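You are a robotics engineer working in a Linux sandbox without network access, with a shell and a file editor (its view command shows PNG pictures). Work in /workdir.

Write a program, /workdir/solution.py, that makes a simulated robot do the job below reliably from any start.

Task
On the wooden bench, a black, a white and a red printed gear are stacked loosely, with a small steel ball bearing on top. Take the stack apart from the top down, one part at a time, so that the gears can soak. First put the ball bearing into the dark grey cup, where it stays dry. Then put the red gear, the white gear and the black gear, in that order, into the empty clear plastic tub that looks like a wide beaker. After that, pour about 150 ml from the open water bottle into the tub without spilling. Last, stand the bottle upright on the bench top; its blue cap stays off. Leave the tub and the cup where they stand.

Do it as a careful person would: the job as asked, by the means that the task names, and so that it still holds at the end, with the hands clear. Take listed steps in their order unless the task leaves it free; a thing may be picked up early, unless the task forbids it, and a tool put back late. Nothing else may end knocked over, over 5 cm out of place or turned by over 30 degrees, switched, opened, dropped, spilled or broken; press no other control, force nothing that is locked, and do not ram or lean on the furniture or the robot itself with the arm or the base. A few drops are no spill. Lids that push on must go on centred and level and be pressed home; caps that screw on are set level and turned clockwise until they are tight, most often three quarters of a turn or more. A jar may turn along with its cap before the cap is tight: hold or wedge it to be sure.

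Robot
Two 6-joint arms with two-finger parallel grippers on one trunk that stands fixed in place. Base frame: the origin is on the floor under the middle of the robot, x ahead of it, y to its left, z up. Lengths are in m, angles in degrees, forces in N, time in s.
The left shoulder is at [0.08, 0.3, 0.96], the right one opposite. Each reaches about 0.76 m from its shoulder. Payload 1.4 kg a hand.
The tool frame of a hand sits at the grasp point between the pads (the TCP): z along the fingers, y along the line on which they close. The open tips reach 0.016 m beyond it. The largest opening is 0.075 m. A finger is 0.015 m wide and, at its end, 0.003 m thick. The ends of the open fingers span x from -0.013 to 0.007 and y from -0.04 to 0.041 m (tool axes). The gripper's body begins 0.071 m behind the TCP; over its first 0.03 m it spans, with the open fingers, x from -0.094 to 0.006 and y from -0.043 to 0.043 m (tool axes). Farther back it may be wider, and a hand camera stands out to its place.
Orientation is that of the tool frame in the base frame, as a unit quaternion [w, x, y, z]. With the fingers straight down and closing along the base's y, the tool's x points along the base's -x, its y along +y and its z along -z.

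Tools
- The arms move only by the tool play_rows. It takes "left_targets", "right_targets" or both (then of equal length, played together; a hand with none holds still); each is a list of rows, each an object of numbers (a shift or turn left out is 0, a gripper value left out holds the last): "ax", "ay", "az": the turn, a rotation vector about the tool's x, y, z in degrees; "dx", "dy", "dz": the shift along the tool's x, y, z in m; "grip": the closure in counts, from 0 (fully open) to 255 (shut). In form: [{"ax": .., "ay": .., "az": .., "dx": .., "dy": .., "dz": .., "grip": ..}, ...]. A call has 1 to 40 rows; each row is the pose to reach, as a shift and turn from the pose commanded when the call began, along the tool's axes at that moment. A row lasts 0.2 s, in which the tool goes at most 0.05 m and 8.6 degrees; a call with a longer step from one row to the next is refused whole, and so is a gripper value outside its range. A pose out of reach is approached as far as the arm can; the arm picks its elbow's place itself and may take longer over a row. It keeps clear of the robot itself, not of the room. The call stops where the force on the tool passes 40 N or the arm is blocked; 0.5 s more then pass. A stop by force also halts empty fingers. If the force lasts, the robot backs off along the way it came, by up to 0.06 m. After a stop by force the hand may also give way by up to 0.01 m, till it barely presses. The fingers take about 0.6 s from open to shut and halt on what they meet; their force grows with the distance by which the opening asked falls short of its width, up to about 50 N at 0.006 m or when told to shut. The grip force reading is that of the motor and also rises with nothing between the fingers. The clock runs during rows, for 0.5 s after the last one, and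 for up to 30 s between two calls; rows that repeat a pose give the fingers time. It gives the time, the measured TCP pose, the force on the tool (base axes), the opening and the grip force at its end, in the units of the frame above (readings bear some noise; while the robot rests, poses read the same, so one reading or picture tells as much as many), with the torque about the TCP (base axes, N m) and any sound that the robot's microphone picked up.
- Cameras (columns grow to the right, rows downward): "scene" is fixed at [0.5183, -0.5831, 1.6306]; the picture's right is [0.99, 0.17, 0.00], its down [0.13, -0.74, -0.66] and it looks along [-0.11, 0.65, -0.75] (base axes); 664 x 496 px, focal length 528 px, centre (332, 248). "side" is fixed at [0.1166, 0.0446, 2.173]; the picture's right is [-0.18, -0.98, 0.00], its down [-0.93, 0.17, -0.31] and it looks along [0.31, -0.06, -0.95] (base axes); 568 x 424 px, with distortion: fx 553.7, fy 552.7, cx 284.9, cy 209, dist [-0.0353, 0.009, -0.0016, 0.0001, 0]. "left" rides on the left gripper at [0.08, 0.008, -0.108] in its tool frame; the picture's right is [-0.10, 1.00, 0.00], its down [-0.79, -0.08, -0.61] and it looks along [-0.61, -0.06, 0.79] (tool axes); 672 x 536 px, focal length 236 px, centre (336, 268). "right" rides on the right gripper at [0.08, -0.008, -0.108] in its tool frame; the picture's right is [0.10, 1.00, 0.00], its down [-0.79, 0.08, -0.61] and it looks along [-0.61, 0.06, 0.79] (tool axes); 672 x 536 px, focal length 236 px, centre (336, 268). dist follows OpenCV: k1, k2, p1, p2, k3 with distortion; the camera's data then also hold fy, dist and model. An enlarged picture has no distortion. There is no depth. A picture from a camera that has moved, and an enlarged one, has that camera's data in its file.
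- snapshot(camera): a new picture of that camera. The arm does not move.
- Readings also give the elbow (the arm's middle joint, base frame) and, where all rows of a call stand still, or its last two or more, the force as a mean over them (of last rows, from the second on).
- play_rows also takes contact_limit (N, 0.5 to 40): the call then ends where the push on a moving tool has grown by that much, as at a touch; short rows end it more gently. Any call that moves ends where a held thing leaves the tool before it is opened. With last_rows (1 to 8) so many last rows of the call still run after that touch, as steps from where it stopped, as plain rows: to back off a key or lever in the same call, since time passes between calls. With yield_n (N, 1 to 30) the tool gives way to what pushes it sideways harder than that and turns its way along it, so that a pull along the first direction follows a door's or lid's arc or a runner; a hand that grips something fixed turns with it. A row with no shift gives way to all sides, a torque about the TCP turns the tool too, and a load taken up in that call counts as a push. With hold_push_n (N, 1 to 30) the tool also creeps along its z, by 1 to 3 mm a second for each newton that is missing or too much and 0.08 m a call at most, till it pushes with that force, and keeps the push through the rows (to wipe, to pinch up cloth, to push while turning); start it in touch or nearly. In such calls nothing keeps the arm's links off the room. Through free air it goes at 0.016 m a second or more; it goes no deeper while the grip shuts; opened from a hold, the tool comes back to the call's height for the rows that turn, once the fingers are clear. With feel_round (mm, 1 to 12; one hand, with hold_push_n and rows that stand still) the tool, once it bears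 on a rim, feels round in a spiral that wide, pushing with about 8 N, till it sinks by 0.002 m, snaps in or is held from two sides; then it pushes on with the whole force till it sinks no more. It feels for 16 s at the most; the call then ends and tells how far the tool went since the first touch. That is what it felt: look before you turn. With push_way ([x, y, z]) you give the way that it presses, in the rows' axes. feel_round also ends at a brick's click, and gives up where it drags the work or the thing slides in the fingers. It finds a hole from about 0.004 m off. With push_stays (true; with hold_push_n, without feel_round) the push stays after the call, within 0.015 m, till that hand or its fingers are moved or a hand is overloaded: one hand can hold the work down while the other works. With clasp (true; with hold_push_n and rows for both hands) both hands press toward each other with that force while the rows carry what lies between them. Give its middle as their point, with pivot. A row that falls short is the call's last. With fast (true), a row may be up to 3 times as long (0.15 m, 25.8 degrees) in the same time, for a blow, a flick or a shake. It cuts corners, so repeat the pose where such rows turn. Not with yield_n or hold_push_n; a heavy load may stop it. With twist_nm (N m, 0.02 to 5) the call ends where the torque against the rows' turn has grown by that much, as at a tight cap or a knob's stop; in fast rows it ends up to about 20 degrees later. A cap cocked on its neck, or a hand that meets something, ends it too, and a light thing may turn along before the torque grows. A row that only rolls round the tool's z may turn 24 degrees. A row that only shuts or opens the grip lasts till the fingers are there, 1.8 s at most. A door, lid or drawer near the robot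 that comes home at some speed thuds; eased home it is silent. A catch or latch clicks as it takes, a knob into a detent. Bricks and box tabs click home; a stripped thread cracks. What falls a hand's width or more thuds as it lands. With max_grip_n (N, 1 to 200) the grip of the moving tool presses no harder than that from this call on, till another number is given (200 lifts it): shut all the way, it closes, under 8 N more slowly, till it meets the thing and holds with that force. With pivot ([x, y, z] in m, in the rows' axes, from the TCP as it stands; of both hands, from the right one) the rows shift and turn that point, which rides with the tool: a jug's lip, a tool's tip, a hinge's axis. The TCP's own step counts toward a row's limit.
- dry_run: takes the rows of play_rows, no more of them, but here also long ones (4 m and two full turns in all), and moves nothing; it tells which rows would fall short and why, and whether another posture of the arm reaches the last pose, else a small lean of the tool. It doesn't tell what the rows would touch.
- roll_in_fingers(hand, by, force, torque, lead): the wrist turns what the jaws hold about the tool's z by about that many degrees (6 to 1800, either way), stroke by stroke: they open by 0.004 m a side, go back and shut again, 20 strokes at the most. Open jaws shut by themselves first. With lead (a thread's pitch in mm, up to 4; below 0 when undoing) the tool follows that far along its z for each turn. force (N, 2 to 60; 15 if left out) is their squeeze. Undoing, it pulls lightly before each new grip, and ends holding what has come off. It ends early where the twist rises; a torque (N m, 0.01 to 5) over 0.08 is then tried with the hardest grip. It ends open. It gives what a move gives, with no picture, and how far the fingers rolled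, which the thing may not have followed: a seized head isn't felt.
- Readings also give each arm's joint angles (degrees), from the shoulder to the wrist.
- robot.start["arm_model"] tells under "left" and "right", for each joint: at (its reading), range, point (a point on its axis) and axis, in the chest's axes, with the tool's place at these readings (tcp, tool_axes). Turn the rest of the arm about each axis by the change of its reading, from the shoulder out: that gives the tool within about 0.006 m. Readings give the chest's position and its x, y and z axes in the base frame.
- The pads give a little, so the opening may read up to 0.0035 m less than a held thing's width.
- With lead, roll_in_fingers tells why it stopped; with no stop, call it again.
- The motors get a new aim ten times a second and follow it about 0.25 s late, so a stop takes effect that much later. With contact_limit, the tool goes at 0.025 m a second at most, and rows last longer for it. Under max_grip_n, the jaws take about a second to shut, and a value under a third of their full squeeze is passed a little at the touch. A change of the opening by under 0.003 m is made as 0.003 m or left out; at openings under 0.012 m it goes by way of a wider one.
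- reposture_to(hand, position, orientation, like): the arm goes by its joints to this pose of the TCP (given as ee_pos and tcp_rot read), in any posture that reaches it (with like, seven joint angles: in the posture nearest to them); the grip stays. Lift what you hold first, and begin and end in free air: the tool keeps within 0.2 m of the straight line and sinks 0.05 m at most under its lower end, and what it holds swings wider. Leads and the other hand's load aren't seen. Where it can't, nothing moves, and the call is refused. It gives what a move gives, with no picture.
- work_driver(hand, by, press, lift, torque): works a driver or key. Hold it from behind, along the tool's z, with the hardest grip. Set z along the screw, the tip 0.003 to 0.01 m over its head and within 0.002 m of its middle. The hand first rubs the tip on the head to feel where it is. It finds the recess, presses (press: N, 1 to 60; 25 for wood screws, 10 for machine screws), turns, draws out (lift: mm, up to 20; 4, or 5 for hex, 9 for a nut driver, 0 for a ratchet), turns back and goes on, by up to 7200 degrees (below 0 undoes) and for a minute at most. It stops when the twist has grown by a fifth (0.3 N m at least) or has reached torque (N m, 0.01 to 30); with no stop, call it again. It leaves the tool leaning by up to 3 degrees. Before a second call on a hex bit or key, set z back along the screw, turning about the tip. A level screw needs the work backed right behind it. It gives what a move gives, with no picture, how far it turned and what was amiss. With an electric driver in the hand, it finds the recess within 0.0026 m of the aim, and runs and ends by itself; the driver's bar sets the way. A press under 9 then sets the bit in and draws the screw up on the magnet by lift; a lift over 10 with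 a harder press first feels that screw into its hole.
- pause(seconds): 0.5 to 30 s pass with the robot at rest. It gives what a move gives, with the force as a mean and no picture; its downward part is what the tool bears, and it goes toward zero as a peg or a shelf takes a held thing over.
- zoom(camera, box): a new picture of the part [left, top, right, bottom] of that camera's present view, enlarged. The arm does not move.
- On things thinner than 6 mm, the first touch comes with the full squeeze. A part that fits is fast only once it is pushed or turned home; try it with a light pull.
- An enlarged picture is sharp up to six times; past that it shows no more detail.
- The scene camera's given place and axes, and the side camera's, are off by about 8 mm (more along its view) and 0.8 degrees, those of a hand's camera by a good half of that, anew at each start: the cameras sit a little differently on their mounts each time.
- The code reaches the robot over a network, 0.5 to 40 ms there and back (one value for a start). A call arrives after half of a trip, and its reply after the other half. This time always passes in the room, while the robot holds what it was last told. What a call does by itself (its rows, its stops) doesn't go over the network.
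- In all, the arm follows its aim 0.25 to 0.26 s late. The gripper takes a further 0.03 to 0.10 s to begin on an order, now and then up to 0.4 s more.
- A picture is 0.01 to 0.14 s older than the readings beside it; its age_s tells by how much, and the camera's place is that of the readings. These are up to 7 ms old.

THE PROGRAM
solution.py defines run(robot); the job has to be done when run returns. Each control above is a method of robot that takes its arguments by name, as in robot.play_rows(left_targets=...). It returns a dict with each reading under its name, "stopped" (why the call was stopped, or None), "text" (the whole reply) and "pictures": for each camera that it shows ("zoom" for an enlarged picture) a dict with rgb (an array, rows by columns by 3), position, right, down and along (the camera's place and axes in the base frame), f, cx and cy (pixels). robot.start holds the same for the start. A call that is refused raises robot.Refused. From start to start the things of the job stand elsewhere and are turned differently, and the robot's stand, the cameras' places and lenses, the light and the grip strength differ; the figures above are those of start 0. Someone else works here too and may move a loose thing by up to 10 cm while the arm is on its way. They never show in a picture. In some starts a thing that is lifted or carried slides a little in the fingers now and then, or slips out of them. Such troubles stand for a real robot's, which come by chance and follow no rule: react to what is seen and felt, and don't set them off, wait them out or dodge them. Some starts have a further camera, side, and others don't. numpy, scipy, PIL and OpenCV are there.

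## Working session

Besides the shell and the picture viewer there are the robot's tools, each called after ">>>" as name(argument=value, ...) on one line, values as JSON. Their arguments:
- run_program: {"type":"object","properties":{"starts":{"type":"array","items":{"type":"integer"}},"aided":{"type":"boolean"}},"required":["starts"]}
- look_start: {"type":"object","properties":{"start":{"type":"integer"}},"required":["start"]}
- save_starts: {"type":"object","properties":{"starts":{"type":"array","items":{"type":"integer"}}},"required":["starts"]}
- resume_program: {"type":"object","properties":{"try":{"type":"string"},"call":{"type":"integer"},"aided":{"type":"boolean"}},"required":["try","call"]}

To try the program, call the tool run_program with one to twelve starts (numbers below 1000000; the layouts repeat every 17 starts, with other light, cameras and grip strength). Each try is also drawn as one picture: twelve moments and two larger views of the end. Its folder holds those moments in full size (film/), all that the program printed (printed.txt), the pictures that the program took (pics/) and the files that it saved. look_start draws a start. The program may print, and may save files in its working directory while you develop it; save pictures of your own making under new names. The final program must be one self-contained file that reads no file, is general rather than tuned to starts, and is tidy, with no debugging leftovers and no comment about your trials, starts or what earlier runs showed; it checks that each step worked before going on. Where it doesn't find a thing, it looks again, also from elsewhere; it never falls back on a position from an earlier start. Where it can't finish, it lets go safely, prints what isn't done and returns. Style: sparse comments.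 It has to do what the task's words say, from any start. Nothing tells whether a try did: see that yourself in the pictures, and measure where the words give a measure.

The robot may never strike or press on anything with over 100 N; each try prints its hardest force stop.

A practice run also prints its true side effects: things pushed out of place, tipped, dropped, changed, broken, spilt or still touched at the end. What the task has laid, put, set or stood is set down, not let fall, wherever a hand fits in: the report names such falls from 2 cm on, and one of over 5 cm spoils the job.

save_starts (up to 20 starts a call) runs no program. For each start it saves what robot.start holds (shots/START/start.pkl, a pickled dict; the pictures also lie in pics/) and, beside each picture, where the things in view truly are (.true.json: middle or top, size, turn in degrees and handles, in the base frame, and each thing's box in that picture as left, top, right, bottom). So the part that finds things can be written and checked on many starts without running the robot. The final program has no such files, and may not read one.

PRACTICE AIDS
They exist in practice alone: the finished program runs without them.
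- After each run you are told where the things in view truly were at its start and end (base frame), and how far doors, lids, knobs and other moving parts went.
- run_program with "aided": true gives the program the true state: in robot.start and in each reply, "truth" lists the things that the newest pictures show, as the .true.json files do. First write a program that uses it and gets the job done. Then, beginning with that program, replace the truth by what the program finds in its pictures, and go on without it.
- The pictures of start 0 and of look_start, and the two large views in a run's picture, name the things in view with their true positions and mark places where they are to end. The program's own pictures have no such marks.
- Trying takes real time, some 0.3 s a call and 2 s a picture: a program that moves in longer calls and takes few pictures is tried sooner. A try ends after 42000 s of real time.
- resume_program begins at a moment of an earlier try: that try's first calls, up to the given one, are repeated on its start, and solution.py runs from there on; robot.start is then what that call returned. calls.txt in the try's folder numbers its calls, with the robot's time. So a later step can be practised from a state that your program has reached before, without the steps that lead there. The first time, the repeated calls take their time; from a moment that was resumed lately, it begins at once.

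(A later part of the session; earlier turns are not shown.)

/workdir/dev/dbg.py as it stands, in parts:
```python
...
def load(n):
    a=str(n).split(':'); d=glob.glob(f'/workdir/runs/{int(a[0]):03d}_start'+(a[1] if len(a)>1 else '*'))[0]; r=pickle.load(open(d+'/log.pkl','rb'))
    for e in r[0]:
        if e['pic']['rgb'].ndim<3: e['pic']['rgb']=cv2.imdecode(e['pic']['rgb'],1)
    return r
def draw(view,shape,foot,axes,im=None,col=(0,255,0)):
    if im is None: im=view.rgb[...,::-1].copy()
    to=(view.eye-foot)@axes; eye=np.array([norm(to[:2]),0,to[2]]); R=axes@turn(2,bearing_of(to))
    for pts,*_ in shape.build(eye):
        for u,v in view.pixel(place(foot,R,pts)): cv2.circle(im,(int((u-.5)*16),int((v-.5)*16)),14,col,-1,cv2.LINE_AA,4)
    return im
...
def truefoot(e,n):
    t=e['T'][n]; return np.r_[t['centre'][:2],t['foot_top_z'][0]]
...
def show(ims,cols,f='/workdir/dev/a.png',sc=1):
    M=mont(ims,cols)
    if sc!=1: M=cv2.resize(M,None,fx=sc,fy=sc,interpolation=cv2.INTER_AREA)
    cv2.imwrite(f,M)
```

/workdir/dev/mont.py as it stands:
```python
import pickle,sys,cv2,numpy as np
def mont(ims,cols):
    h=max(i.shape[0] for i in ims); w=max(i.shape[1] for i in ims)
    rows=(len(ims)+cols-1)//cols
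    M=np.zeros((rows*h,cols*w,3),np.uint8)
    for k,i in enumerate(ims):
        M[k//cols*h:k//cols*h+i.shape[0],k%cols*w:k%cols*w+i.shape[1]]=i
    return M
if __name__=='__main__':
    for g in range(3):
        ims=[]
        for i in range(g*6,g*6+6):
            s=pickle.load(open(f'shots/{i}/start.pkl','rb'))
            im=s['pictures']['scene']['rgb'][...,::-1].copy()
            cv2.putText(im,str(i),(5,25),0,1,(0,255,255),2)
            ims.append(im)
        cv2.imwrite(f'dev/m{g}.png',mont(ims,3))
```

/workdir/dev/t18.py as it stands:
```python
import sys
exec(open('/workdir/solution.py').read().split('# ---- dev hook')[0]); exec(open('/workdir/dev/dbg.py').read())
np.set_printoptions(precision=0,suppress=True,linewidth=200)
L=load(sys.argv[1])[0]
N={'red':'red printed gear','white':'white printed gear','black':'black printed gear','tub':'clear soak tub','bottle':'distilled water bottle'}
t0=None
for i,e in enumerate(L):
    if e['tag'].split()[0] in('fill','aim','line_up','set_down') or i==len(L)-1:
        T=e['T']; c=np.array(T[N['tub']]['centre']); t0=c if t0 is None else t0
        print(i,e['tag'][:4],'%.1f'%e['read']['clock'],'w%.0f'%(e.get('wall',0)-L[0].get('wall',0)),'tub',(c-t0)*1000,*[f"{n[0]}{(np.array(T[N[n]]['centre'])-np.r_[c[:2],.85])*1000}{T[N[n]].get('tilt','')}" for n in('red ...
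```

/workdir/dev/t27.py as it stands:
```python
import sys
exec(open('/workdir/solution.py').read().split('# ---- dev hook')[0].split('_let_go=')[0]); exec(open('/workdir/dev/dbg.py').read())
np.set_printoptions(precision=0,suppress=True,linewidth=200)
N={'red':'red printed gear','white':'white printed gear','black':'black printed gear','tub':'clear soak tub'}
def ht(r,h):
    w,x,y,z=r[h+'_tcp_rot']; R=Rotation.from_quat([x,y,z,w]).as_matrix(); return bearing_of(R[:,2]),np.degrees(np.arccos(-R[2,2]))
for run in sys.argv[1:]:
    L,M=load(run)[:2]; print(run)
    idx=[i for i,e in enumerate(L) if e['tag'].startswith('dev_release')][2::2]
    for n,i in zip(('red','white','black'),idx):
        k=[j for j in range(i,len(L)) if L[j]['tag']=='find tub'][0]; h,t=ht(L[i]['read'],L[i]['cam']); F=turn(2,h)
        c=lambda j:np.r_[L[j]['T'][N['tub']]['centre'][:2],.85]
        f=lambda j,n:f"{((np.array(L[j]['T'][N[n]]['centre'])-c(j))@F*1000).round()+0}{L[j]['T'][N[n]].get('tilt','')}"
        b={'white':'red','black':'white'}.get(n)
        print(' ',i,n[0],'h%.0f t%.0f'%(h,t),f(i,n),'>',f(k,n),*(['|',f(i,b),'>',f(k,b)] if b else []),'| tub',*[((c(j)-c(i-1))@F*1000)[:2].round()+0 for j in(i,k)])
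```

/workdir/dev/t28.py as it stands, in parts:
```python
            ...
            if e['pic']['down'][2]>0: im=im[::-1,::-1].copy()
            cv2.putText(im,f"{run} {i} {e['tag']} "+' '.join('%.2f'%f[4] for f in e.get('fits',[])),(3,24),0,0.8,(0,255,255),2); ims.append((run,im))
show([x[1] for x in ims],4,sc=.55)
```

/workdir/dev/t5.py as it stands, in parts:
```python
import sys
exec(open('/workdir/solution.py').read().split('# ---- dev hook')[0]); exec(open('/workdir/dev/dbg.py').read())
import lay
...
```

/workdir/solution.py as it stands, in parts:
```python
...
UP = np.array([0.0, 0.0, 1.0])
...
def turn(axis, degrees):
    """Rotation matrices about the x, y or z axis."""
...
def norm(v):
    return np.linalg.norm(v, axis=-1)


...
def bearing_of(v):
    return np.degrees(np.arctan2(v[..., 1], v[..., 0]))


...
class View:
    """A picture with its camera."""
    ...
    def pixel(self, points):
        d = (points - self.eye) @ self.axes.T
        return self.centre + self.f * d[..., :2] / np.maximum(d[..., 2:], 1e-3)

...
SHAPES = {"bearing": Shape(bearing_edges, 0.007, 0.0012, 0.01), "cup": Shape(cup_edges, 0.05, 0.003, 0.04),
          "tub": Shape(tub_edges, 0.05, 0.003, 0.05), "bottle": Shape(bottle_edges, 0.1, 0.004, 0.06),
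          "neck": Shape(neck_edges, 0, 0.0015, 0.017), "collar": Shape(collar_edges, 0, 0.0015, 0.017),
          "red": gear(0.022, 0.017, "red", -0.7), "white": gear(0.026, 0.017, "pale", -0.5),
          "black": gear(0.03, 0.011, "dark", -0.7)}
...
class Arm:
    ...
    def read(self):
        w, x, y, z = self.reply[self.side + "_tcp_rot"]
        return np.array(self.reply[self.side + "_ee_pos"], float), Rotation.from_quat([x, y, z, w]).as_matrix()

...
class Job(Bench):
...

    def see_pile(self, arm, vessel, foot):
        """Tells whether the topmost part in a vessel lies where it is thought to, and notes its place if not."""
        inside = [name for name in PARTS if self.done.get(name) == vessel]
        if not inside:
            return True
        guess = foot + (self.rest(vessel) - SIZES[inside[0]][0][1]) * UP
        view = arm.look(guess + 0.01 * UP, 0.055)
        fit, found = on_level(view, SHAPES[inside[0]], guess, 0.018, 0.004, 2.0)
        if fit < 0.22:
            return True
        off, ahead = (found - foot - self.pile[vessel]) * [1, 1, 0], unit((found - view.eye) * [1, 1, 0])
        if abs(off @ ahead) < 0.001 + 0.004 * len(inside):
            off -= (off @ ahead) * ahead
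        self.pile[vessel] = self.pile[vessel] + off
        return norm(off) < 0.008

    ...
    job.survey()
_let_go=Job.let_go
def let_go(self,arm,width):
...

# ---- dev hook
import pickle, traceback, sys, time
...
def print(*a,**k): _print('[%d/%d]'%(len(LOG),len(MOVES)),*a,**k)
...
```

>>> run_program(starts=[72,86,98,101], aided=true)

```text
start 72: the program ran to its end; ended at 388 s after 276 calls; force stops 0; side effects: none; picture: runs/026_start72/film.png
truly, at the start (base frame, m): ball bearing middle [0.59, 0.02, 0.907], turned -90.0 degrees; grey bead cup middle [0.555, 0.173, 0.888], turned 23.0 degrees; red printed gear middle [0.59, 0.02, 0.894], turned -90.0 degrees; clear soak tub middle [0.566, -0.102, 0.888], turned -158.0 degrees; white printed gear middle [0.59, 0.02, 0.874], turned -90.0 degrees; black printed gear middle [0.59, 0.02, 0.857], turned -90.0 degrees; distilled water bottle middle [0.575, -0.241, 0.944], turned -128.0 degrees; finishing bench top top [0.73, 0.16, 0.85], turned -90.0 degrees; lid middle [0.65, -0.33, 0.858], turned -90.0 degrees; support scrap middle [0.745, 0.173, 0.86], turned -97.0 degrees; tools drawer middle [0.673, 0.41, 0.652], slid to 0.0 (shut 0.0, open 0.38); sponge middle [0.78, 0.29, 0.866]; grey printed cover plate middle [0.78, -0.345, 0.86], turned 0.0 degrees; sanding block middle [0.79, -0.24, 0.865], turned -5.0 degrees; yellow scrap tray middle [0.775, 0.165, 0.87], turned 0.0 degrees; support scrap middle [0.775, 0.165, 0.86], turned -88.0 degrees
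truly, at the end (base frame, m): ball bearing middle [0.561, 0.173, 0.857], turned -130.0 degrees; grey bead cup middle [0.557, 0.175, 0.888], turned 25.0 degrees; red printed gear middle [0.578, -0.101, 0.864], turned -117.0 degrees; clear soak tub middle [0.565, -0.104, 0.888], turned -157.0 degrees; white printed gear middle [0.574, -0.098, 0.884], turned -65.0 degrees; black printed gear middle [0.573, -0.099, 0.901], turned -68.0 degrees; distilled water bottle middle [0.591, -0.235, 0.944], turned -127.0 degrees; finishing bench top top [0.73, 0.16, 0.85], turned -90.0 degrees; lid middle [0.65, -0.33, 0.858], turned -90.0 degrees
truly, parts that move: tools drawer slides from 0 (shut) to 380 (open) mm: 0 at the start, 0 to 0 on the way, 0 at the end; brass insert of the white block slides from 0 (shut) to 6 (open) mm: 0 at the start, 0 to 0 on the way, 0 at the end; brass insert of the green block slides from 0 (shut) to 6 (open) mm: 0 at the start, 0 to 0 on the way, 0 at the end; brass insert of the grey block slides from 0 (shut) to 6 (open) mm: 0 at the start, 0 to 0 on the way, 0 at the end; insert press switch turns from -35 (shut) to 35 (open) degrees: -35 at the start, -35 to -35 on the way, -35 at the end
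[31/49] red true [11.7  0.2 37. ] -bel [-0.7  0.6  2.2] lag [-0.6 -0.4  1.6] tilt 42 gh 10.0
[45/77] white true [11.7  0.3 38. ] -bel [-1.3  1.7  2.7] lag [-1.8 -1.3  2.5] tilt 37 gh 8.8
[59/102] black true [ 9.8  0.9 53. ] -bel [-3.1 -0.1  3.3] lag [-0.1 -0.4  3.3] tilt 44 gh 1.2
[70/119] aim 42 neck 0.18 [ 2.  -5.7 -1.9] [-0.3 -2.1  1.8] 39
[71/120] aim 53 neck 0.27 [-0.9 -0.1  2.8] [ 0.4 -0.3  0.4] 51
[72/121] aim 66 neck 0.27 [ 0.2 -1.9  1.8] [ 0.2 -0.5  1. ] 63
[94/144] onset 80.00000000000001 end [91.  88.4  5.  36.5 13.3] rest (np.float64(0.039500000000000035), np.float32(0.26420552))
[103/154] onset 80.00000000000001 end [100.   89.6   0.7  44.5  40.7] rest (np.float64(0.04500000000000004), np.float32(0.45304668))
[112/164] cpu 20 clock 387

start 86: the program ran to its end; ended at 402 s after 296 calls; force stops 0; side effects: none; picture: runs/026_start86/film.png
truly, at the start (base frame, m): ball bearing middle [0.54, 0.07, 0.907], turned -90.0 degrees; grey bead cup middle [0.506, 0.191, 0.888], turned 105.0 degrees; red printed gear middle [0.54, 0.07, 0.894], turned -90.0 degrees; clear soak tub middle [0.442, -0.042, 0.888], turned -91.0 degrees; white printed gear middle [0.54, 0.07, 0.874], turned -90.0 degrees; black printed gear middle [0.54, 0.07, 0.857], turned -90.0 degrees; distilled water bottle middle [0.504, -0.189, 0.944], turned 80.0 degrees; finishing bench top top [0.68, 0.21, 0.85], turned -90.0 degrees; lid middle [0.6, -0.28, 0.858], turned -90.0 degrees; support scrap middle [0.695, 0.223, 0.86], turned -97.0 degrees; sponge middle [0.73, 0.34, 0.866]; grey printed cover plate middle [0.73, -0.295, 0.86], turned 0.0 degrees; yellow scrap tray middle [0.725, 0.215, 0.87], turned 0.0 degrees; support scrap middle [0.725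, 0.215, 0.86], turned -88.0 degrees; pliers middle [0.718, -0.452, 0.858], turned -82.0 degrees; tools drawer middle [0.623, 0.46, 0.652], slid to 0.0 (shut 0.0, open 0.38)
truly, at the end (base frame, m): ball bearing middle [0.505, 0.191, 0.857], turned -92.0 degrees; grey bead cup middle [0.506, 0.192, 0.888], turned 105.0 degrees; red printed gear middle [0.453, -0.05, 0.864], turned -101.0 degrees; clear soak tub middle [0.443, -0.045, 0.888], turned -90.0 degrees; white printed gear middle [0.454, -0.05, 0.884], turned -100.0 degrees; black printed gear middle [0.45, -0.048, 0.901], turned -127.0 degrees; distilled water bottle middle [0.521, -0.185, 0.944], turned 81.0 degrees; finishing bench top top [0.68, 0.21, 0.85], turned -90.0 degrees; lid middle [0.6, -0.28, 0.858], turned -90.0 degrees
truly, parts that move: tools drawer slides from 0 (shut) to 380 (open) mm: 0 at the start, 0 to 0 on the way, 0 at the end; brass insert of the grey block slides from 0 (shut) to 6 (open) mm: 0 at the start, 0 to 0 on the way, 0 at the end; dryer dial turns from -35 (shut) to 35 (open) degrees: -35 at the start, -35 to -35 on the way, -35 at the end; brass insert of the green block slides from 0 (shut) to 6 (open) mm: 0 at the start, 0 to 0 on the way, 0 at the end; brass insert of the white block slides from 0 (shut) to 6 (open) mm: 0 at the start, 0 to 0 on the way, 0 at the end
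[34/52] red true [13.9  0.8 32. ] -bel [-1.   1.2  3.6] lag [ 1.7 -0.4  4.1] tilt 26 gh 13.3
[48/79] white true [13.6 -0.  41. ] -bel [-1.7 -1.   3.6] lag [ 0.5 -0.5  1.3] tilt 31 gh 11.1
[62/104] black true [ 9.3 -3.5 51. ] -bel [-4.1 -1.3  3.8] lag [ 0.3 -0.3  4.1] tilt 34 gh 3.5
[73/122] aim 42 neck 0.33 [  8.2  -2.8 -11.3] [-0.5 -0.9  0.7] 40
[74/123] aim 53 neck 0.29 [ 0.7 -0.8 -1. ] [-0.2  0.2 -0.3] 51
[75/124] aim 66 neck 0.26 [ 0.1 -6.7  3.7] [ 6.1 -0.1  2.6] 58
[106/156] onset 90.80000000000004 end [103.   99.2   1.5  38.5  24.1] rest (np.float64(0.040500000000000036), np.float32(0.23854184))
[115/166] onset 90.80000000000004 end [112.  100.4   5.4  47.5  41.9] rest (np.float64(0.049500000000000044), np.float32(0.47712758))
[120/176] cpu 20 clock 402

start 98: the program ran to its end; ended at 367 s after 263 calls; force stops 0; side effects: none; picture: runs/026_start98/film.png
truly, at the start (base frame, m): ball bearing middle [0.59, 0.02, 0.907], turned -90.0 degrees; grey bead cup middle [0.631, 0.141, 0.888], turned -103.0 degrees; red printed gear middle [0.59, 0.02, 0.894], turned -90.0 degrees; clear soak tub middle [0.499, -0.09, 0.888], turned 7.0 degrees; white printed gear middle [0.59, 0.02, 0.874], turned -90.0 degrees; black printed gear middle [0.59, 0.02, 0.857], turned -90.0 degrees; distilled water bottle middle [0.664, -0.187, 0.944], turned 133.0 degrees; finishing bench top top [0.73, 0.16, 0.85], turned -90.0 degrees; lid middle [0.65, -0.33, 0.858], turned -90.0 degrees; support scrap middle [0.745, 0.173, 0.86], turned -97.0 degrees; tools drawer middle [0.673, 0.41, 0.652], slid to 0.0 (shut 0.0, open 0.38); sponge middle [0.78, 0.29, 0.866]; grey printed cover plate middle [0.78, -0.345, 0.86], turned 0.0 degrees; sanding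 block middle [0.79, -0.24, 0.865], turned -5.0 degrees; yellow scrap tray middle [0.775, 0.165, 0.87], turned 0.0 degrees; support scrap middle [0.775, 0.165, 0.86], turned -88.0 degrees
truly, at the end (base frame, m): ball bearing middle [0.636, 0.139, 0.857], turned -73.0 degrees; grey bead cup middle [0.628, 0.142, 0.888], turned -101.0 degrees; red printed gear middle [0.509, -0.102, 0.873], turned -112.0 degrees; clear soak tub middle [0.496, -0.09, 0.888], turned 7.0 degrees; white printed gear middle [0.481, -0.088, 0.877], turned -107.0 degrees; black printed gear middle [0.486, -0.08, 0.897], turned -107.0 degrees; distilled water bottle middle [0.673, -0.185, 0.944], turned 133.0 degrees; finishing bench top top [0.73, 0.16, 0.85], turned -90.0 degrees; lid middle [0.65, -0.33, 0.858], turned -90.0 degrees
truly, parts that move: tools drawer slides from 0 (shut) to 380 (open) mm: 0 at the start, 0 to 0 on the way, 0 at the end; brass insert of the white block slides from 0 (shut) to 6 (open) mm: 0 at the start, 0 to 0 on the way, 0 at the end; brass insert of the green block slides from 0 (shut) to 6 (open) mm: 0 at the start, 0 to 0 on the way, 0 at the end; brass insert of the grey block slides from 0 (shut) to 6 (open) mm: 0 at the start, 0 to 0 on the way, 0 at the end; insert press switch turns from -35 (shut) to 35 (open) degrees: -35 at the start, -35 to -35 on the way, -35 at the end
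[32/50] red true [11.4 -0.2 30. ] -bel [-1.2  0.3  3.3] lag [-0.5 -0.5  4.7] tilt 37 gh 14.3
[46/77] white true [12.4 -3.1 48. ] -bel [-2.5  1.5  2.2] lag [ 0.7 -0.2  5.7] tilt 35 gh 12.0
[60/99] black true [10.7 -1.6 51. ] -bel [-3.2  3.2  2.5] lag [ 1.3 -1.1  3.7] tilt 37 gh 2.2
[71/117] aim 42 neck 0.31 [2.9 4.5 1.7] [ 0.4 -2.6  2.1] 38
[72/118] aim 53 neck 0.27 [0.6 4.5 0.4] [ 0.4 -0.2  0.2] 50
[73/119] aim 66 neck 0.20 [ 1.7 -6.1 -3.8] [ 0.4 -0.6  1.1] 63
[101/148] onset 87.20000000000003 end [98.  95.6 10.1 38.5 24.7] rest (np.float64(0.04350000000000004), np.float32(0.48828095))
[106/157] cpu 19 clock 367

start 101: the program ran to its end; ended at 369 s after 276 calls; force stops 0; side effects: none; picture: runs/026_start101/film.png
truly, at the start (base frame, m): ball bearing middle [0.59, 0.02, 0.907], turned -90.0 degrees; grey bead cup middle [0.572, 0.107, 0.888], turned -173.0 degrees; red printed gear middle [0.59, 0.02, 0.894], turned -90.0 degrees; clear soak tub middle [0.518, -0.144, 0.888], turned 104.0 degrees; white printed gear middle [0.59, 0.02, 0.874], turned -90.0 degrees; black printed gear middle [0.59, 0.02, 0.857], turned -90.0 degrees; distilled water bottle middle [0.66, -0.24, 0.944], turned 102.0 degrees; finishing bench top top [0.73, 0.16, 0.85], turned -90.0 degrees; lid middle [0.65, -0.33, 0.858], turned -90.0 degrees; support scrap middle [0.745, 0.173, 0.86], turned -97.0 degrees; tools drawer middle [0.673, 0.41, 0.652], slid to 0.0 (shut 0.0, open 0.38); sponge middle [0.78, 0.29, 0.866]; grey printed cover plate middle [0.78, -0.345, 0.86], turned 0.0 degrees; sanding block middle [0.79, -0.24, 0.865], turned -5.0 degrees; yellow scrap tray middle [0.775, 0.165, 0.87], turned 0.0 degrees; support scrap middle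 [0.775, 0.165, 0.86], turned -88.0 degrees
truly, at the end (base frame, m): ball bearing middle [0.586, 0.1, 0.857], turned -116.0 degrees; grey bead cup middle [0.57, 0.106, 0.888], turned -173.0 degrees; red printed gear middle [0.532, -0.144, 0.864], turned -119.0 degrees; clear soak tub middle [0.516, -0.148, 0.888], turned 104.0 degrees; white printed gear middle [0.517, -0.148, 0.882], turned -105.0 degrees; black printed gear middle [0.503, -0.152, 0.896], turned -118.0 degrees; distilled water bottle middle [0.667, -0.238, 0.944], turned 103.0 degrees; finishing bench top top [0.73, 0.16, 0.85], turned -90.0 degrees; lid middle [0.65, -0.33, 0.858], turned -90.0 degrees
truly, parts that move: tools drawer slides from 0 (shut) to 380 (open) mm: 0 at the start, 0 to 0 on the way, 0 at the end; brass insert of the grey block slides from 0 (shut) to 6 (open) mm: 0 at the start, 0 to 0 on the way, 0 at the end; brass insert of the green block slides from 0 (shut) to 6 (open) mm: 0 at the start, 0 to 0 on the way, 0 at the end; brass insert of the white block slides from 0 (shut) to 6 (open) mm: 0 at the start, 0 to 0 on the way, 0 at the end; insert press switch turns from -35 (shut) to 35 (open) degrees: -35 at the start, -35 to -35 on the way, -35 at the end
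[30/47] red true [12.6  0.1 33. ] -bel [-1.6  0.3  2.8] lag [ 1.2 -0.3  2.7] tilt 42 gh 15.1
[44/74] white true [12.7 -3.3 39. ] -bel [-1.5  0.4  1.2] lag [-0.1 -0.4 -0.7] tilt 34 gh 9.2
[58/95] black true [ 7.3  0.5 55. ] -bel [-7.6 -0.7  4. ] lag [1.8 0.3 2.3] tilt 47 gh 3.7
[69/113] aim 42 neck 0.23 [  3.9 -13.6   5.2] [ 3.5 -0.3  0.3] 37
[70/114] aim 53 neck 0.27 [-0.6 -0.2 -1. ] [-0.9  0.1 -0.2] 52
[71/115] aim 66 neck 0.35 [-0.6  2.4  0.6] [ 1.4 -0.5  1. ] 64
[97/142] onset 84.80000000000003 end [94.  93.2  7.4 35.5 26.5] rest (np.float64(0.038500000000000034), np.float32(0.29483873))
[106/152] onset 84.80000000000003 end [103.   94.4   7.2  45.   53. ] rest (np.float64(0.04600000000000004), np.float32(0.53764176))
[115/161] cpu 21 clock 367
```

```bash
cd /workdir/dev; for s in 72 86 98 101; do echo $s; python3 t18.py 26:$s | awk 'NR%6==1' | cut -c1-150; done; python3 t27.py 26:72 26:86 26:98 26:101
```

```text
72
67 line 315.1 w499 tub [0. 0. 0.] r[12.  4. 14.]0 w[10.  4. 34.]0 b[ 9.  4. 51.]0 b[-22. -98. 208.]3
74 fill 327.5 w653 tub [0. 0. 0.] r[12.  4. 14.]0 w[10.  4. 34.]0 b[ 9.  4. 51.]0 b[ -34. -105.   89.]74
80 fill 332.2 w888 tub [0. 0. 0.] r[13.  3. 14.]0 w[ 9.  6. 34.]0 b[ 8.  5. 51.]0 b[ -33. -106.   91.]79
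86 fill 337.0 w1101 tub [0. 0. 0.] r[13.  3. 14.]0 w[ 9.  6. 34.]0 b[ 8.  5. 51.]0 b[ -34. -107.   97.]84
92 fill 342.0 w1393 tub [0. 0. 0.] r[13.  3. 14.]0 w[ 9.  6. 34.]0 b[ 8.  5. 51.]0 b[ -34. -106.   89.]78
98 fill 349.1 w1684 tub [0. 0. 0.] r[13.  3. 14.]0 w[ 9.  6. 34.]0 b[ 8.  5. 51.]0 b[ -33. -106.  101.]87
104 set_ 379.9 w1920 tub [0. 0. 0.] r[13.  3. 14.]0 w[ 9.  6. 34.]0 b[ 8.  5. 51.]0 b[  16. -135.   96.]5
86
70 line 320.8 w496 tub [0. 0. 0.] r[10. -5. 14.]0 w[12. -6. 34.]0 b[ 8. -4. 51.]0 b[   4. -109.  196.]5
77 fill 332.8 w529 tub [0. 1. 0.] r[11. -5. 14.]0 w[12. -7. 34.]0 b[ 8. -4. 51.]0 b[-14. -98.  84.]69
83 fill 337.5 w683 tub [0. 1. 0.] r[11. -5. 14.]0 w[12. -7. 34.]0 b[ 8. -4. 51.]0 b[-14. -96.  89.]76
89 fill 342.2 w898 tub [0. 2. 0.] r[11. -6. 14.]0 w[13. -7. 34.]0 b[ 8. -5. 51.]0 b[-16. -96.  95.]83
95 fill 347.0 w1106 tub [1. 4. 0.] r[10. -5. 14.]0 w[10. -5. 34.]0 b[ 7. -3. 51.]0 b[-16. -98.  99.]87
101 fill 351.8 w1386 tub [1. 4. 0.] r[10. -5. 14.]0 w[10. -5. 34.]0 b[ 7. -3. 51.]0 b[-17. -97. 102.]91
107 fill 359.2 w1795 tub [1. 4. 0.] r[10. -5. 14.]0 w[10. -5. 34.]0 b[ 7. -3. 51.]0 b[-17. -97. 101.]90
113 fill 364.4 w1947 tub [1. 4. 0.] r[10. -5. 14.]0 w[11. -5. 34.]0 b[ 7. -3. 51.]0 b[-17. -98.  95.]84
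98
68 line 302.7 w471 tub [0. 0. 0.] r[  6. -10.  14.]0 w[ 3. -8. 34.]0 b[ 6. -9. 51.]0 b[-42. -84. 216.]4
75 fill 315.0 w503 tub [0. 0. 0.] r[  6. -10.  14.]0 w[ 3. -8. 34.]0 b[ 6. -9. 51.]0 b[-50. -94.  87.]74
81 fill 319.5 w653 tub [0. 0. 0.] r[  6. -10.  14.]0 w[ 3. -8. 34.]0 b[ 6. -9. 51.]0 b[-51. -95.  92.]81
87 fill 324.0 w900 tub [-2.  0.  0.] r[ 13. -12.  24.]31 w[-15.   2.  27.]35 b[-12.   9.  46.]35 b[-48. -95.  97.]87
93 fill 328.5 w1100 tub [-2.  0.  0.] r[ 13. -12.  23.]30 w[-15.   2.  27.]35 b[-12.   9.  46.]35 b[-49. -94. 101.]90
99 fill 333.1 w1378 tub [-2.  0.  0.] r[ 13. -12.  23.]30 w[-15.   2.  27.]35 b[-12.   9.  46.]35 b[-49. -93.  96.]84
101
66 line 293.8 w456 tub [0. 0. 0.] r[16.  3. 14.]0 w[12.  3. 34.]0 b[ 6. -1. 51.]0 b[ -19. -106.  217.]4
73 fill 305.8 w493 tub [0. 0. 0.] r[16.  3. 14.]0 w[12.  3. 34.]0 b[ 6. -1. 51.]0 b[ -30. -109.   85.]75
79 fill 310.4 w678 tub [0. 0. 0.] r[16.  3. 14.]0 w[12.  3. 34.]0 b[ 6. -1. 51.]0 b[ -31. -112.   91.]82
85 fill 315.0 w936 tub [-1. -1.  0.] r[16.  4. 14.]0 w[ 1.  0. 32.]18 b[-14.  -5.  45.]32 b[ -29. -110.   95.]87
91 fill 319.6 w1157 tub [-1. -1.  0.] r[16.  4. 14.]0 w[ 1.  0. 32.]18 b[-14.  -5.  45.]32 b[ -28. -110.   98.]91
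97 fill 326.7 w1533 tub [-1. -1.  0.] r[16.  4. 14.]0 w[ 1.  0. 32.]18 b[-14.  -5.  45.]30 b[ -29. -112.   97.]90
103 fill 331.4 w1724 tub [-1. -1.  0.] r[16.  4. 14.]0 w[ 1.  0. 32.]18 b[-13.  -4.  45.]18 b[ -29. -109.  101.]94
26:72
  30 r h20 t43 [12.  0. 37.]1 > [13.  0. 14.]0 | tub [ 0. -1.] [-1. -1.]
  44 w h20 t37 [12.  0. 38.]10 > [11.  1. 34.]0 | [14. -1. 14.]0 > [13.  0. 14.]0 | tub [-1. -1.] [ 0. -1.]
  58 b h19 t45 [10.  1. 53.]1 > [10.  1. 51.]0 | [11.  0. 34.]0 > [11.  0. 34.]0 | tub [0. 0.] [0. 0.]
26:86
  33 r h-42 t30 [14.  3. 32.]1 > [11.  2. 14.]0 | tub [ 1. -1.] [ 3. -1.]
  47 w h-42 t35 [14.  1. 41.]1 > [14.  1. 34.]0 | [11.  2. 14.]0 > [11.  2. 14.]0 | tub [0. 0.] [ 1. -1.]
  61 b h-31 t38 [10. -2. 51.]2 > [ 9.  1. 51.]0 | [14. -1. 34.]0 > [13.  1. 34.]0 | tub [0. 0.] [ 0. -4.]
26:98
  31 r h-41 t40 [11.  1. 30.]0 > [11. -2. 14.]0 | tub [0. 0.] [-1. -1.]
  45 w h-41 t38 [13. -2. 48.]2 > [ 8. -4. 34.]0 | [11. -2. 14.]0 > [11. -2. 14.]0 | tub [0. 0.] [0. 0.]
  59 b h-51 t40 [11. -1. 51.]0 > [11. -1. 51.]0 | [ 8. -3. 34.]0 > [ 8. -3. 34.]0 | tub [0. 0.] [0. 0.]
26:101
  29 r h16 t43 [13.  1. 33.]1 > [16. -1. 14.]0 | tub [-1. -2.] [-2. -2.]
  43 w h20 t35 [13. -3. 39.]10 > [12. -1. 34.]0 | [16. -2. 14.]0 > [15. -1. 14.]0 | tub [0. 0.] [ 0. -2.]
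  57 b h11 t48 [ 7.  1. 55.]0 > [ 6. -2. 51.]0 | [12.  2. 34.]0 > [12.  1. 34.]0 | tub [0. 0.] [-1.  1.]
```

View /workdir/runs/026_start72/film.png

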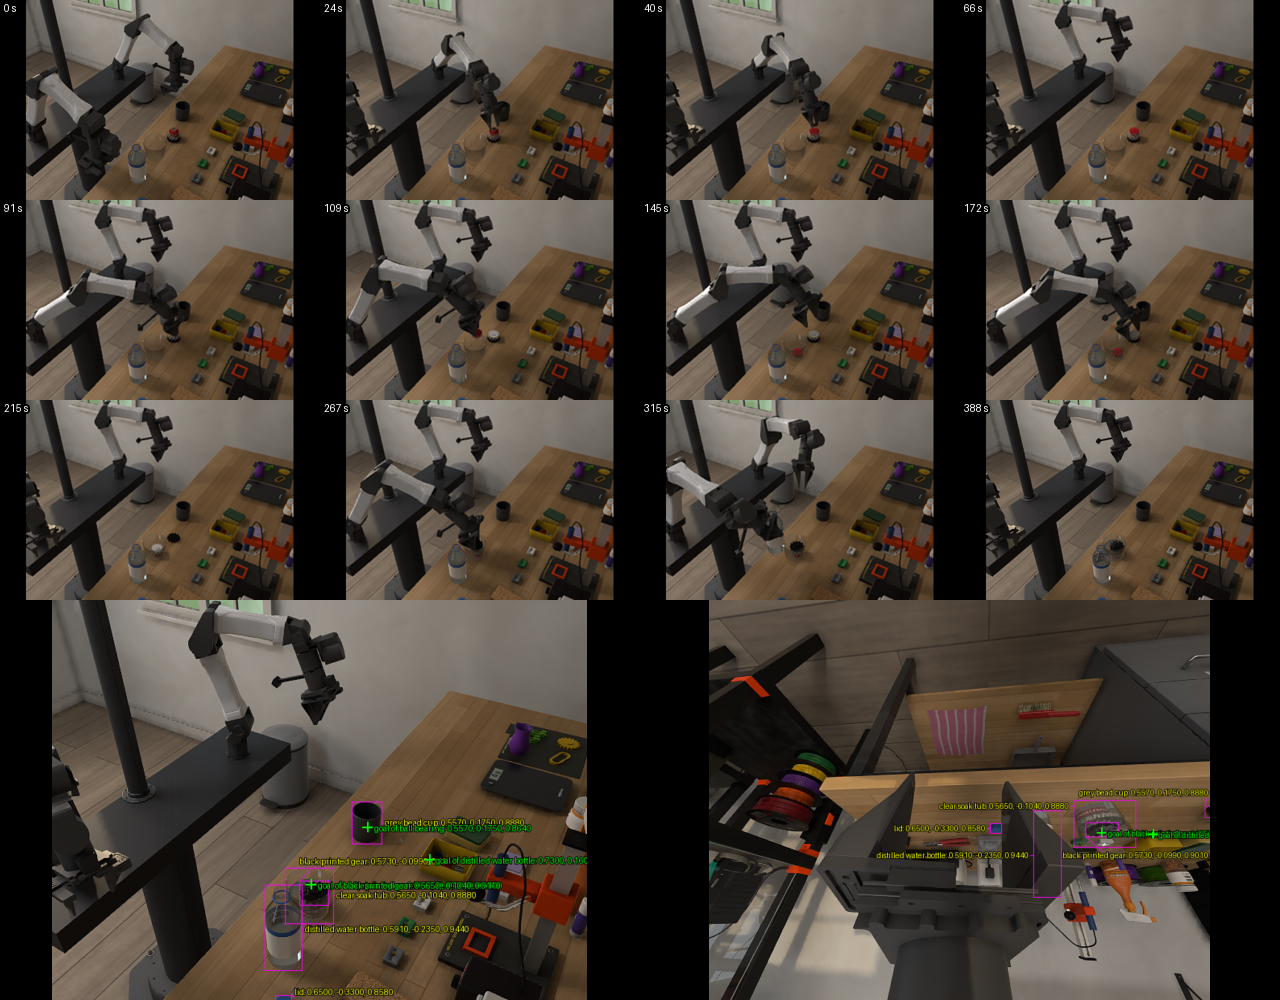

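```bash
cd /workdir/dev; cat > t32.py <<'E'
# t32.py cols scale run:start/i,j,k ...  -> fill pictures
import sys
exec(open('/workdir/solution.py').read().split('# ---- dev hook')[0].split('_let_go=')[0]); exec(open('/workdir/dev/dbg.py').read())
ims=[]
for a in sys.argv[3:]:
    run,idx=a.split('/'); L,M,S=load(run); F={f[0]:f for f in S.get('fill',[])}
    for i in map(int,idx.split(',')):
        e=L[i]; im=np.clip(255*(e['pic']['rgb'][...,::-1]/255.)**.8,0,255).astype(np.uint8)
        if e['cam']!='scene' and e['pic']['down'][2]>0: im=im[::-1,::-1].copy()
        im=im[:,90:-90].copy()
        cv2.putText(im,f"{run} {i} "+(' %.1f s%.0f l%.1f %.0f'%tuple(np.array(F[i][1:5])*[1,100,1000,100]) if i in F else ''),(3,24),0,0.8,(0,255,255),2); ims.append(im)
show(ims,int(sys.argv[1]),sc=float(sys.argv[2]))
E
python3 t32.py 5 .6 26:72/76,78,82,88,91 26:98/82,84,85,86,98 26:101/78,80,82,84,94
```

```text
(no output)
```

View /workdir/dev/a.png

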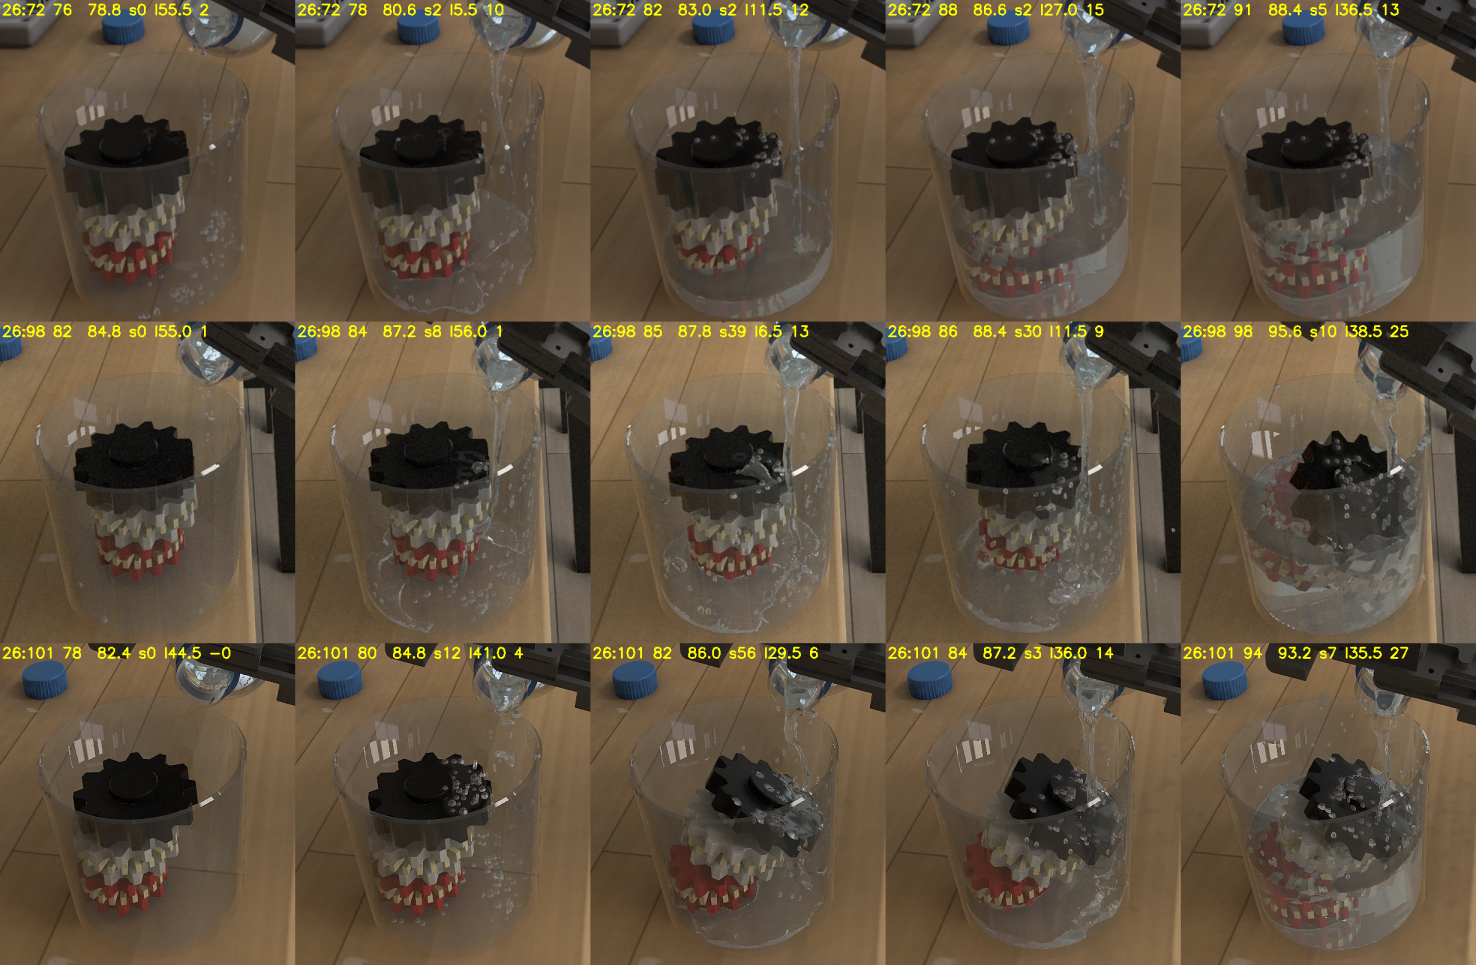

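```bash
cd /workdir/dev; cat > t33.py <<'E'
# planned lip and stream over fill pictures
import sys
exec(open('/workdir/solution.py').read().split('# ---- dev hook')[0].split('_let_go=')[0]); exec(open('/workdir/dev/dbg.py').read())
np.set_printoptions(precision=1,suppress=True,linewidth=200)
ims=[]
for a in sys.argv[3:]:
    run,idx=a.split('/'); L,M,S=load(run); F={f[0]:f for f in S.get('fill',[])}; P=S['pour']; seen=P['seen']
    side=(P['gap']-P['way']+180)%360-180; lip=0.031*turn(2,side+np.clip(90*np.sign(side)-side,-45,45))[:,0]-[.012,0,0]; lip*=min(.032/norm(lip),1); lip=turn(2,P['way'])@lip
    fits=[f for e in L for f in e.get('fits',[]) if e['tag'].startswith('see_pile')][-1]; e=L[int(idx.split(',')[0])]; v=View(e['pic'])
    print(run,'way',P['way'],'gap %.0f'%P['gap'],'lip',lip*1000,'view',bearing_of(seen-v.eye).round(),'black seen',(fits[2]-seen)*1000,'%.2f'%fits[4],'true',(truefoot(e,'black printed gear')-truefoot(e,'clear soak tub'))*1000)
    for i in map(int,idx.split(',')):
        e=L[i]; v=View(e['pic']); im=np.clip(255*(e['pic']['rgb'][...,::-1]/255.)**.7,0,255).astype(np.uint8)
        draw(v,SHAPES['tub'],seen,np.eye(3),im)
        for z in np.arange(0.005,.096,.01):
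            u=v.pixel(seen+lip+z*UP); cv2.circle(im,(int(u[0]),int(u[1])),2,(0,0,255),-1)
        if e['pic']['down'][2]>0: im=im[::-1,::-1].copy()
        im=im[:,90:-90].copy(); cv2.putText(im,f"{run} {i}",(3,24),0,0.8,(0,255,255),2); ims.append(im)
show(ims,int(sys.argv[1]),sc=float(sys.argv[2]))
E
python3 t33.py 4 .75 26:72/77,86 26:86/89,98 26:98/83,85 26:101/80,81
```

```text
26:72 way 90 gap -154 lip [-29.8 -11.6   0. ] view -69.0 black seen [11.9 -2.4 38.4] 0.42 true [ 9.  4. 44.]
26:86 way 100 gap 138 lip [-28.9 -13.3   0. ] view -70.0 black seen [  9.6 -10.8  37.4] 0.46 true [ 8. -5. 44.]
26:98 way 80 gap 120 lip [-31.7  -4.    0. ] view -79.0 black seen [  7.8 -16.2  37.9] 0.46 true [ 6. -9. 44.]
26:101 way 90 gap -170 lip [-29.8 -11.6   0. ] view -71.0 black seen [ 6.5 -2.6 41.4] 0.46 true [ 6. -1. 44.]
```

View /workdir/dev/a.png

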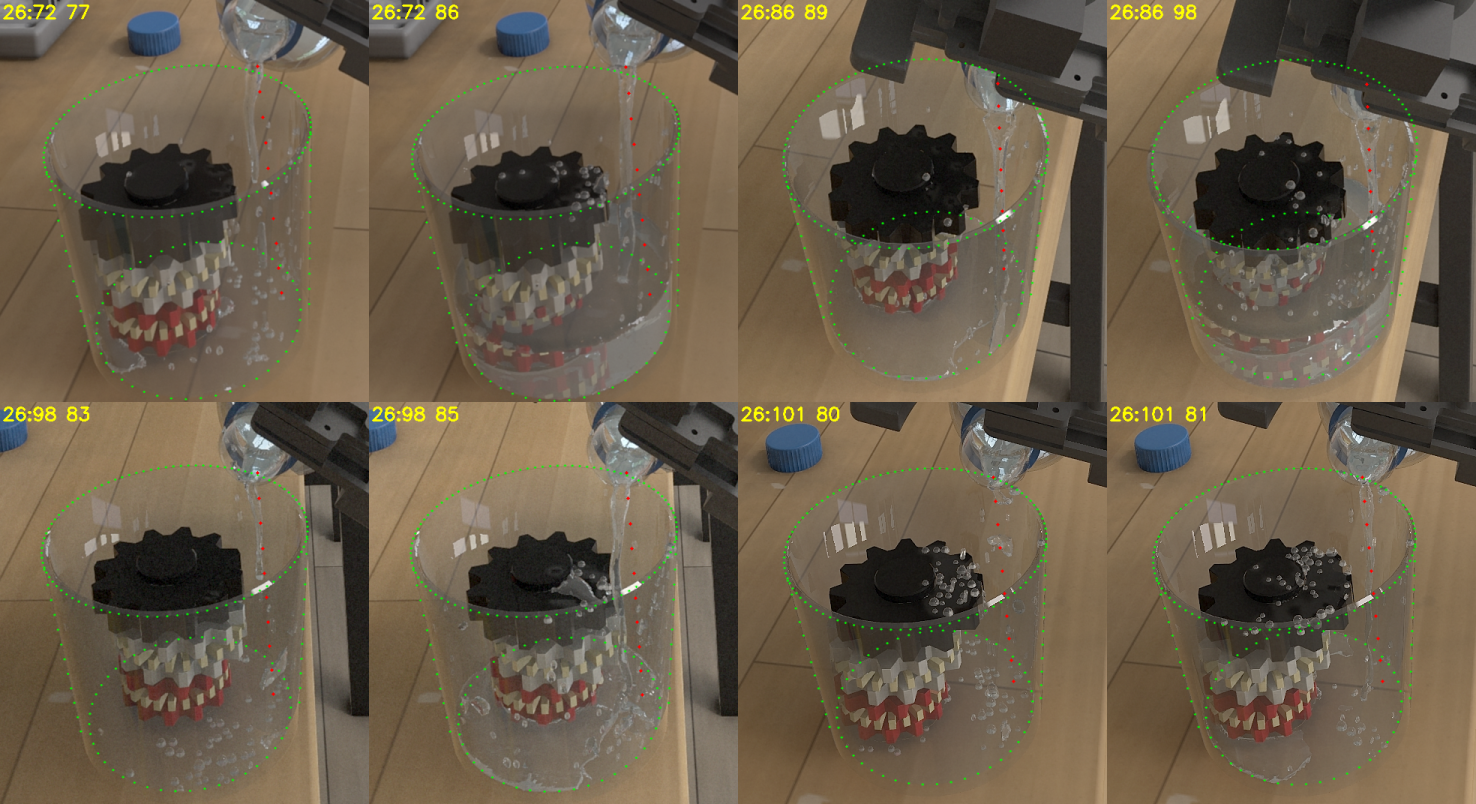

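```bash
cd /workdir/dev; cat t21.py; python3 lm.py 26:72 59 120; echo; python3 t32.py 4 .7 26:72/63,104,105,110 26:86/66,115,116,119
```

```text
import sys
exec(open('/workdir/solution.py').read().split('# ---- dev hook')[0]); exec(open('/workdir/dev/dbg.py').read())
exec(open('t8.py').read().split("if __name__")[0].split('\n',1)[1])
ims=[];raw=[]
for run in sys.argv[1:]:
    L=load(run)[0]; idx=[i for i,e in enumerate(L) if e['tag']=='find bottle' and e['cam']=='scene']
    for i in (idx[0],idx[-1]):
        n,g,f,A,s=L[i]['fits'][0]; ims.append(unwrap(View(L[i]['pic']),f,A,lambda z:.0315+0*z,120,240,.02,.13)); raw.append(L[i]['pic']['rgb'][:,190:190+ims[-1].shape[1],::-1])
cv2.imwrite('a.png',np.vstack([np.hstack(ims),np.hstack(raw)]))
| 59 r:dev_release black - | 60 s:find cup 40(14) | 61 s:find tub 33(17) | 62 s:find bottle 38(18) | 63 r:take_bottle bottle 30 29 31 30 | 67 l:line_up  36 | 68 l:see_pile  42(13) | 69 l:aim  18(6) 27 27 | 72 l:fill  - - - - - - - - - - - - - - - - - - - - - - - - - - - - - - - | 103 r:set_down bottle - - | 105 s:find cup 40(14) | 106 s:find tub 21(12) | 107 s:hunt tub - | 108 s:find tub 27(34) 9(41) 9(12) | 111 s:find bottle 37(27) 
```

View /workdir/dev/a.png

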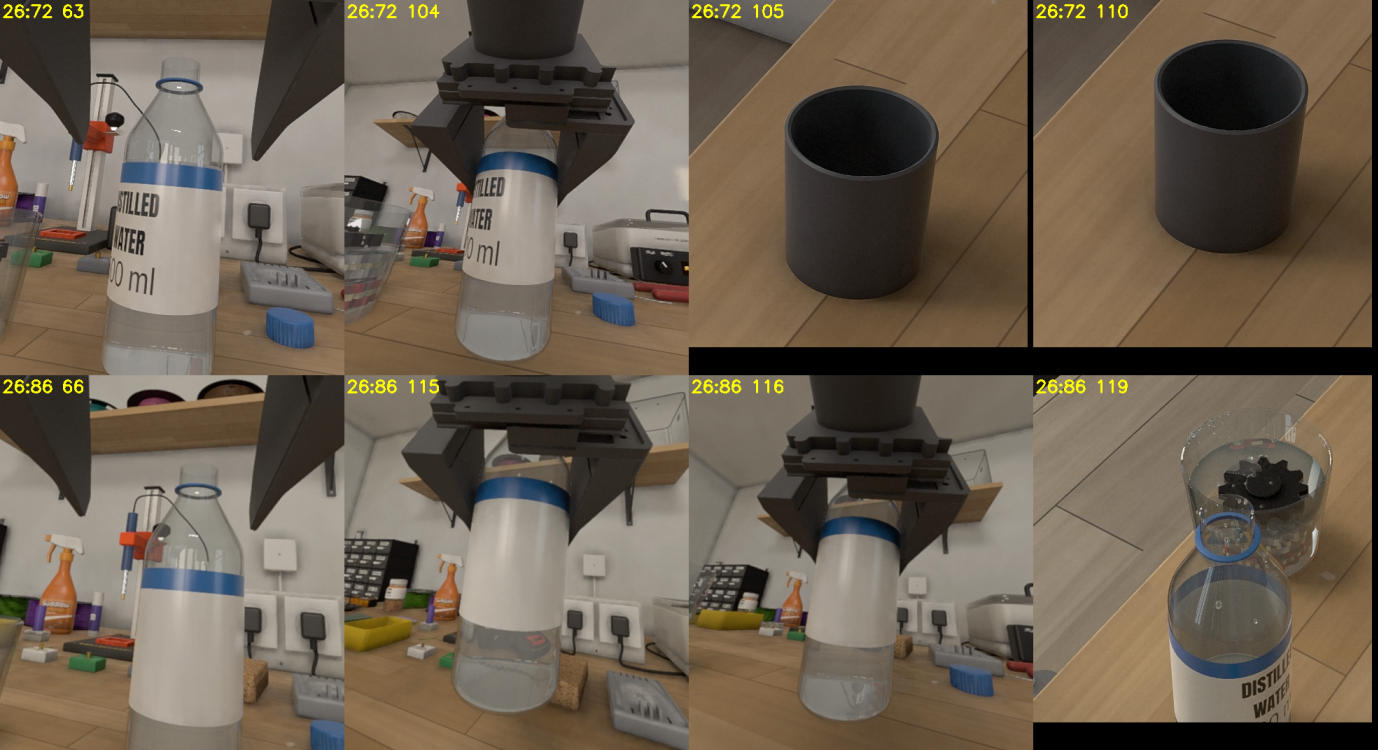

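```bash
cd /workdir/dev; sed -i "s/.split('# ---- dev hook')\[0\])/.split('# ---- dev hook')[0].split('_let_go=')[0])/" t21.py; python3 t21.py 26:72 26:86 26:98 26:101; head -20 t8.py | cut -c1-220
```

```text
for f in('k','v0','s','dbg'): exec(open(f'/workdir/dev/{f}.py').read())
def unwrap(v,foot,axes,rad,a0,a1,z0,z1,s=4000,n=200):
    to=(v.eye-foot)@axes; R=axes@turn(2,bearing_of(to))
    a,z=np.meshgrid(np.radians(np.linspace(a0,a1,n)),np.arange(z1,z0,-1/s)); r=rad(z)
    P=np.stack([r*np.cos(a),r*np.sin(a),z],-1)@R.T+foot
    im=cv2.remap(v.rgb[...,::-1],(v.pixel(P)-.5).astype(np.float32),None,cv2.INTER_CUBIC); im=np.clip(im*1.7,0,255).astype(np.uint8)
    for t in np.arange(0,.2,.01):
        y=int(round((z1-t)*s)); cv2.line(im,(0,y),(8,y),(0,255,0)); cv2.line(im,(n//2-3,y),(n//2+3,y),(0,255,0)); cv2.putText(im,'%d'%round(t*1000),(9,y+4),0,.35,(0,255,255))
    return im
if __name__=='__main__':
  ims=[]
  rt=lambda z:.0384+(z-.003)*(.0462-.0384)/.072
  L=load(12)[0]; e=L[6]; v=View(e['pic']); f,A,s=locate(v,SHAPES['tub'],truefoot(e,'clear soak tub'),reach=.03,lean=2); print(f,leanof(A),s)
  f,A,s=locate(View(L[7]['pic']),SHAPES['tub'],f,reach=.01,lean=2); print(f,leanof(A),s)
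  for i in(7,17,19,21):
    v=View(L[i]['pic']); ims.append(np.vstack([unwrap(v,f,A,rt,-85,85,-.005,.05),unwrap(v,f,A,rt,95,265,-.005,.05)]))
  for run,i in((12,2),(12,23),(11,37)):
    e=load(run)[0][i]; v=View(e['pic']); f,A,s=locate(v,SHAPES['bottle'],truefoot(e,'distilled water bottle'),reach=.03,lean=1); print(f,leanof(A),s)
    ims.append(unwrap(v,f,A,lambda z:.0315+0*z,100,260,.02,.13))
  L=load(11)[0]; v=View(L[7]['pic']); f,A,s=locate(v,SHAPES['tub'],truefoot(L[7],'clear soak tub'),reach=.04,lean=2); print(f,leanof(A),s)
```

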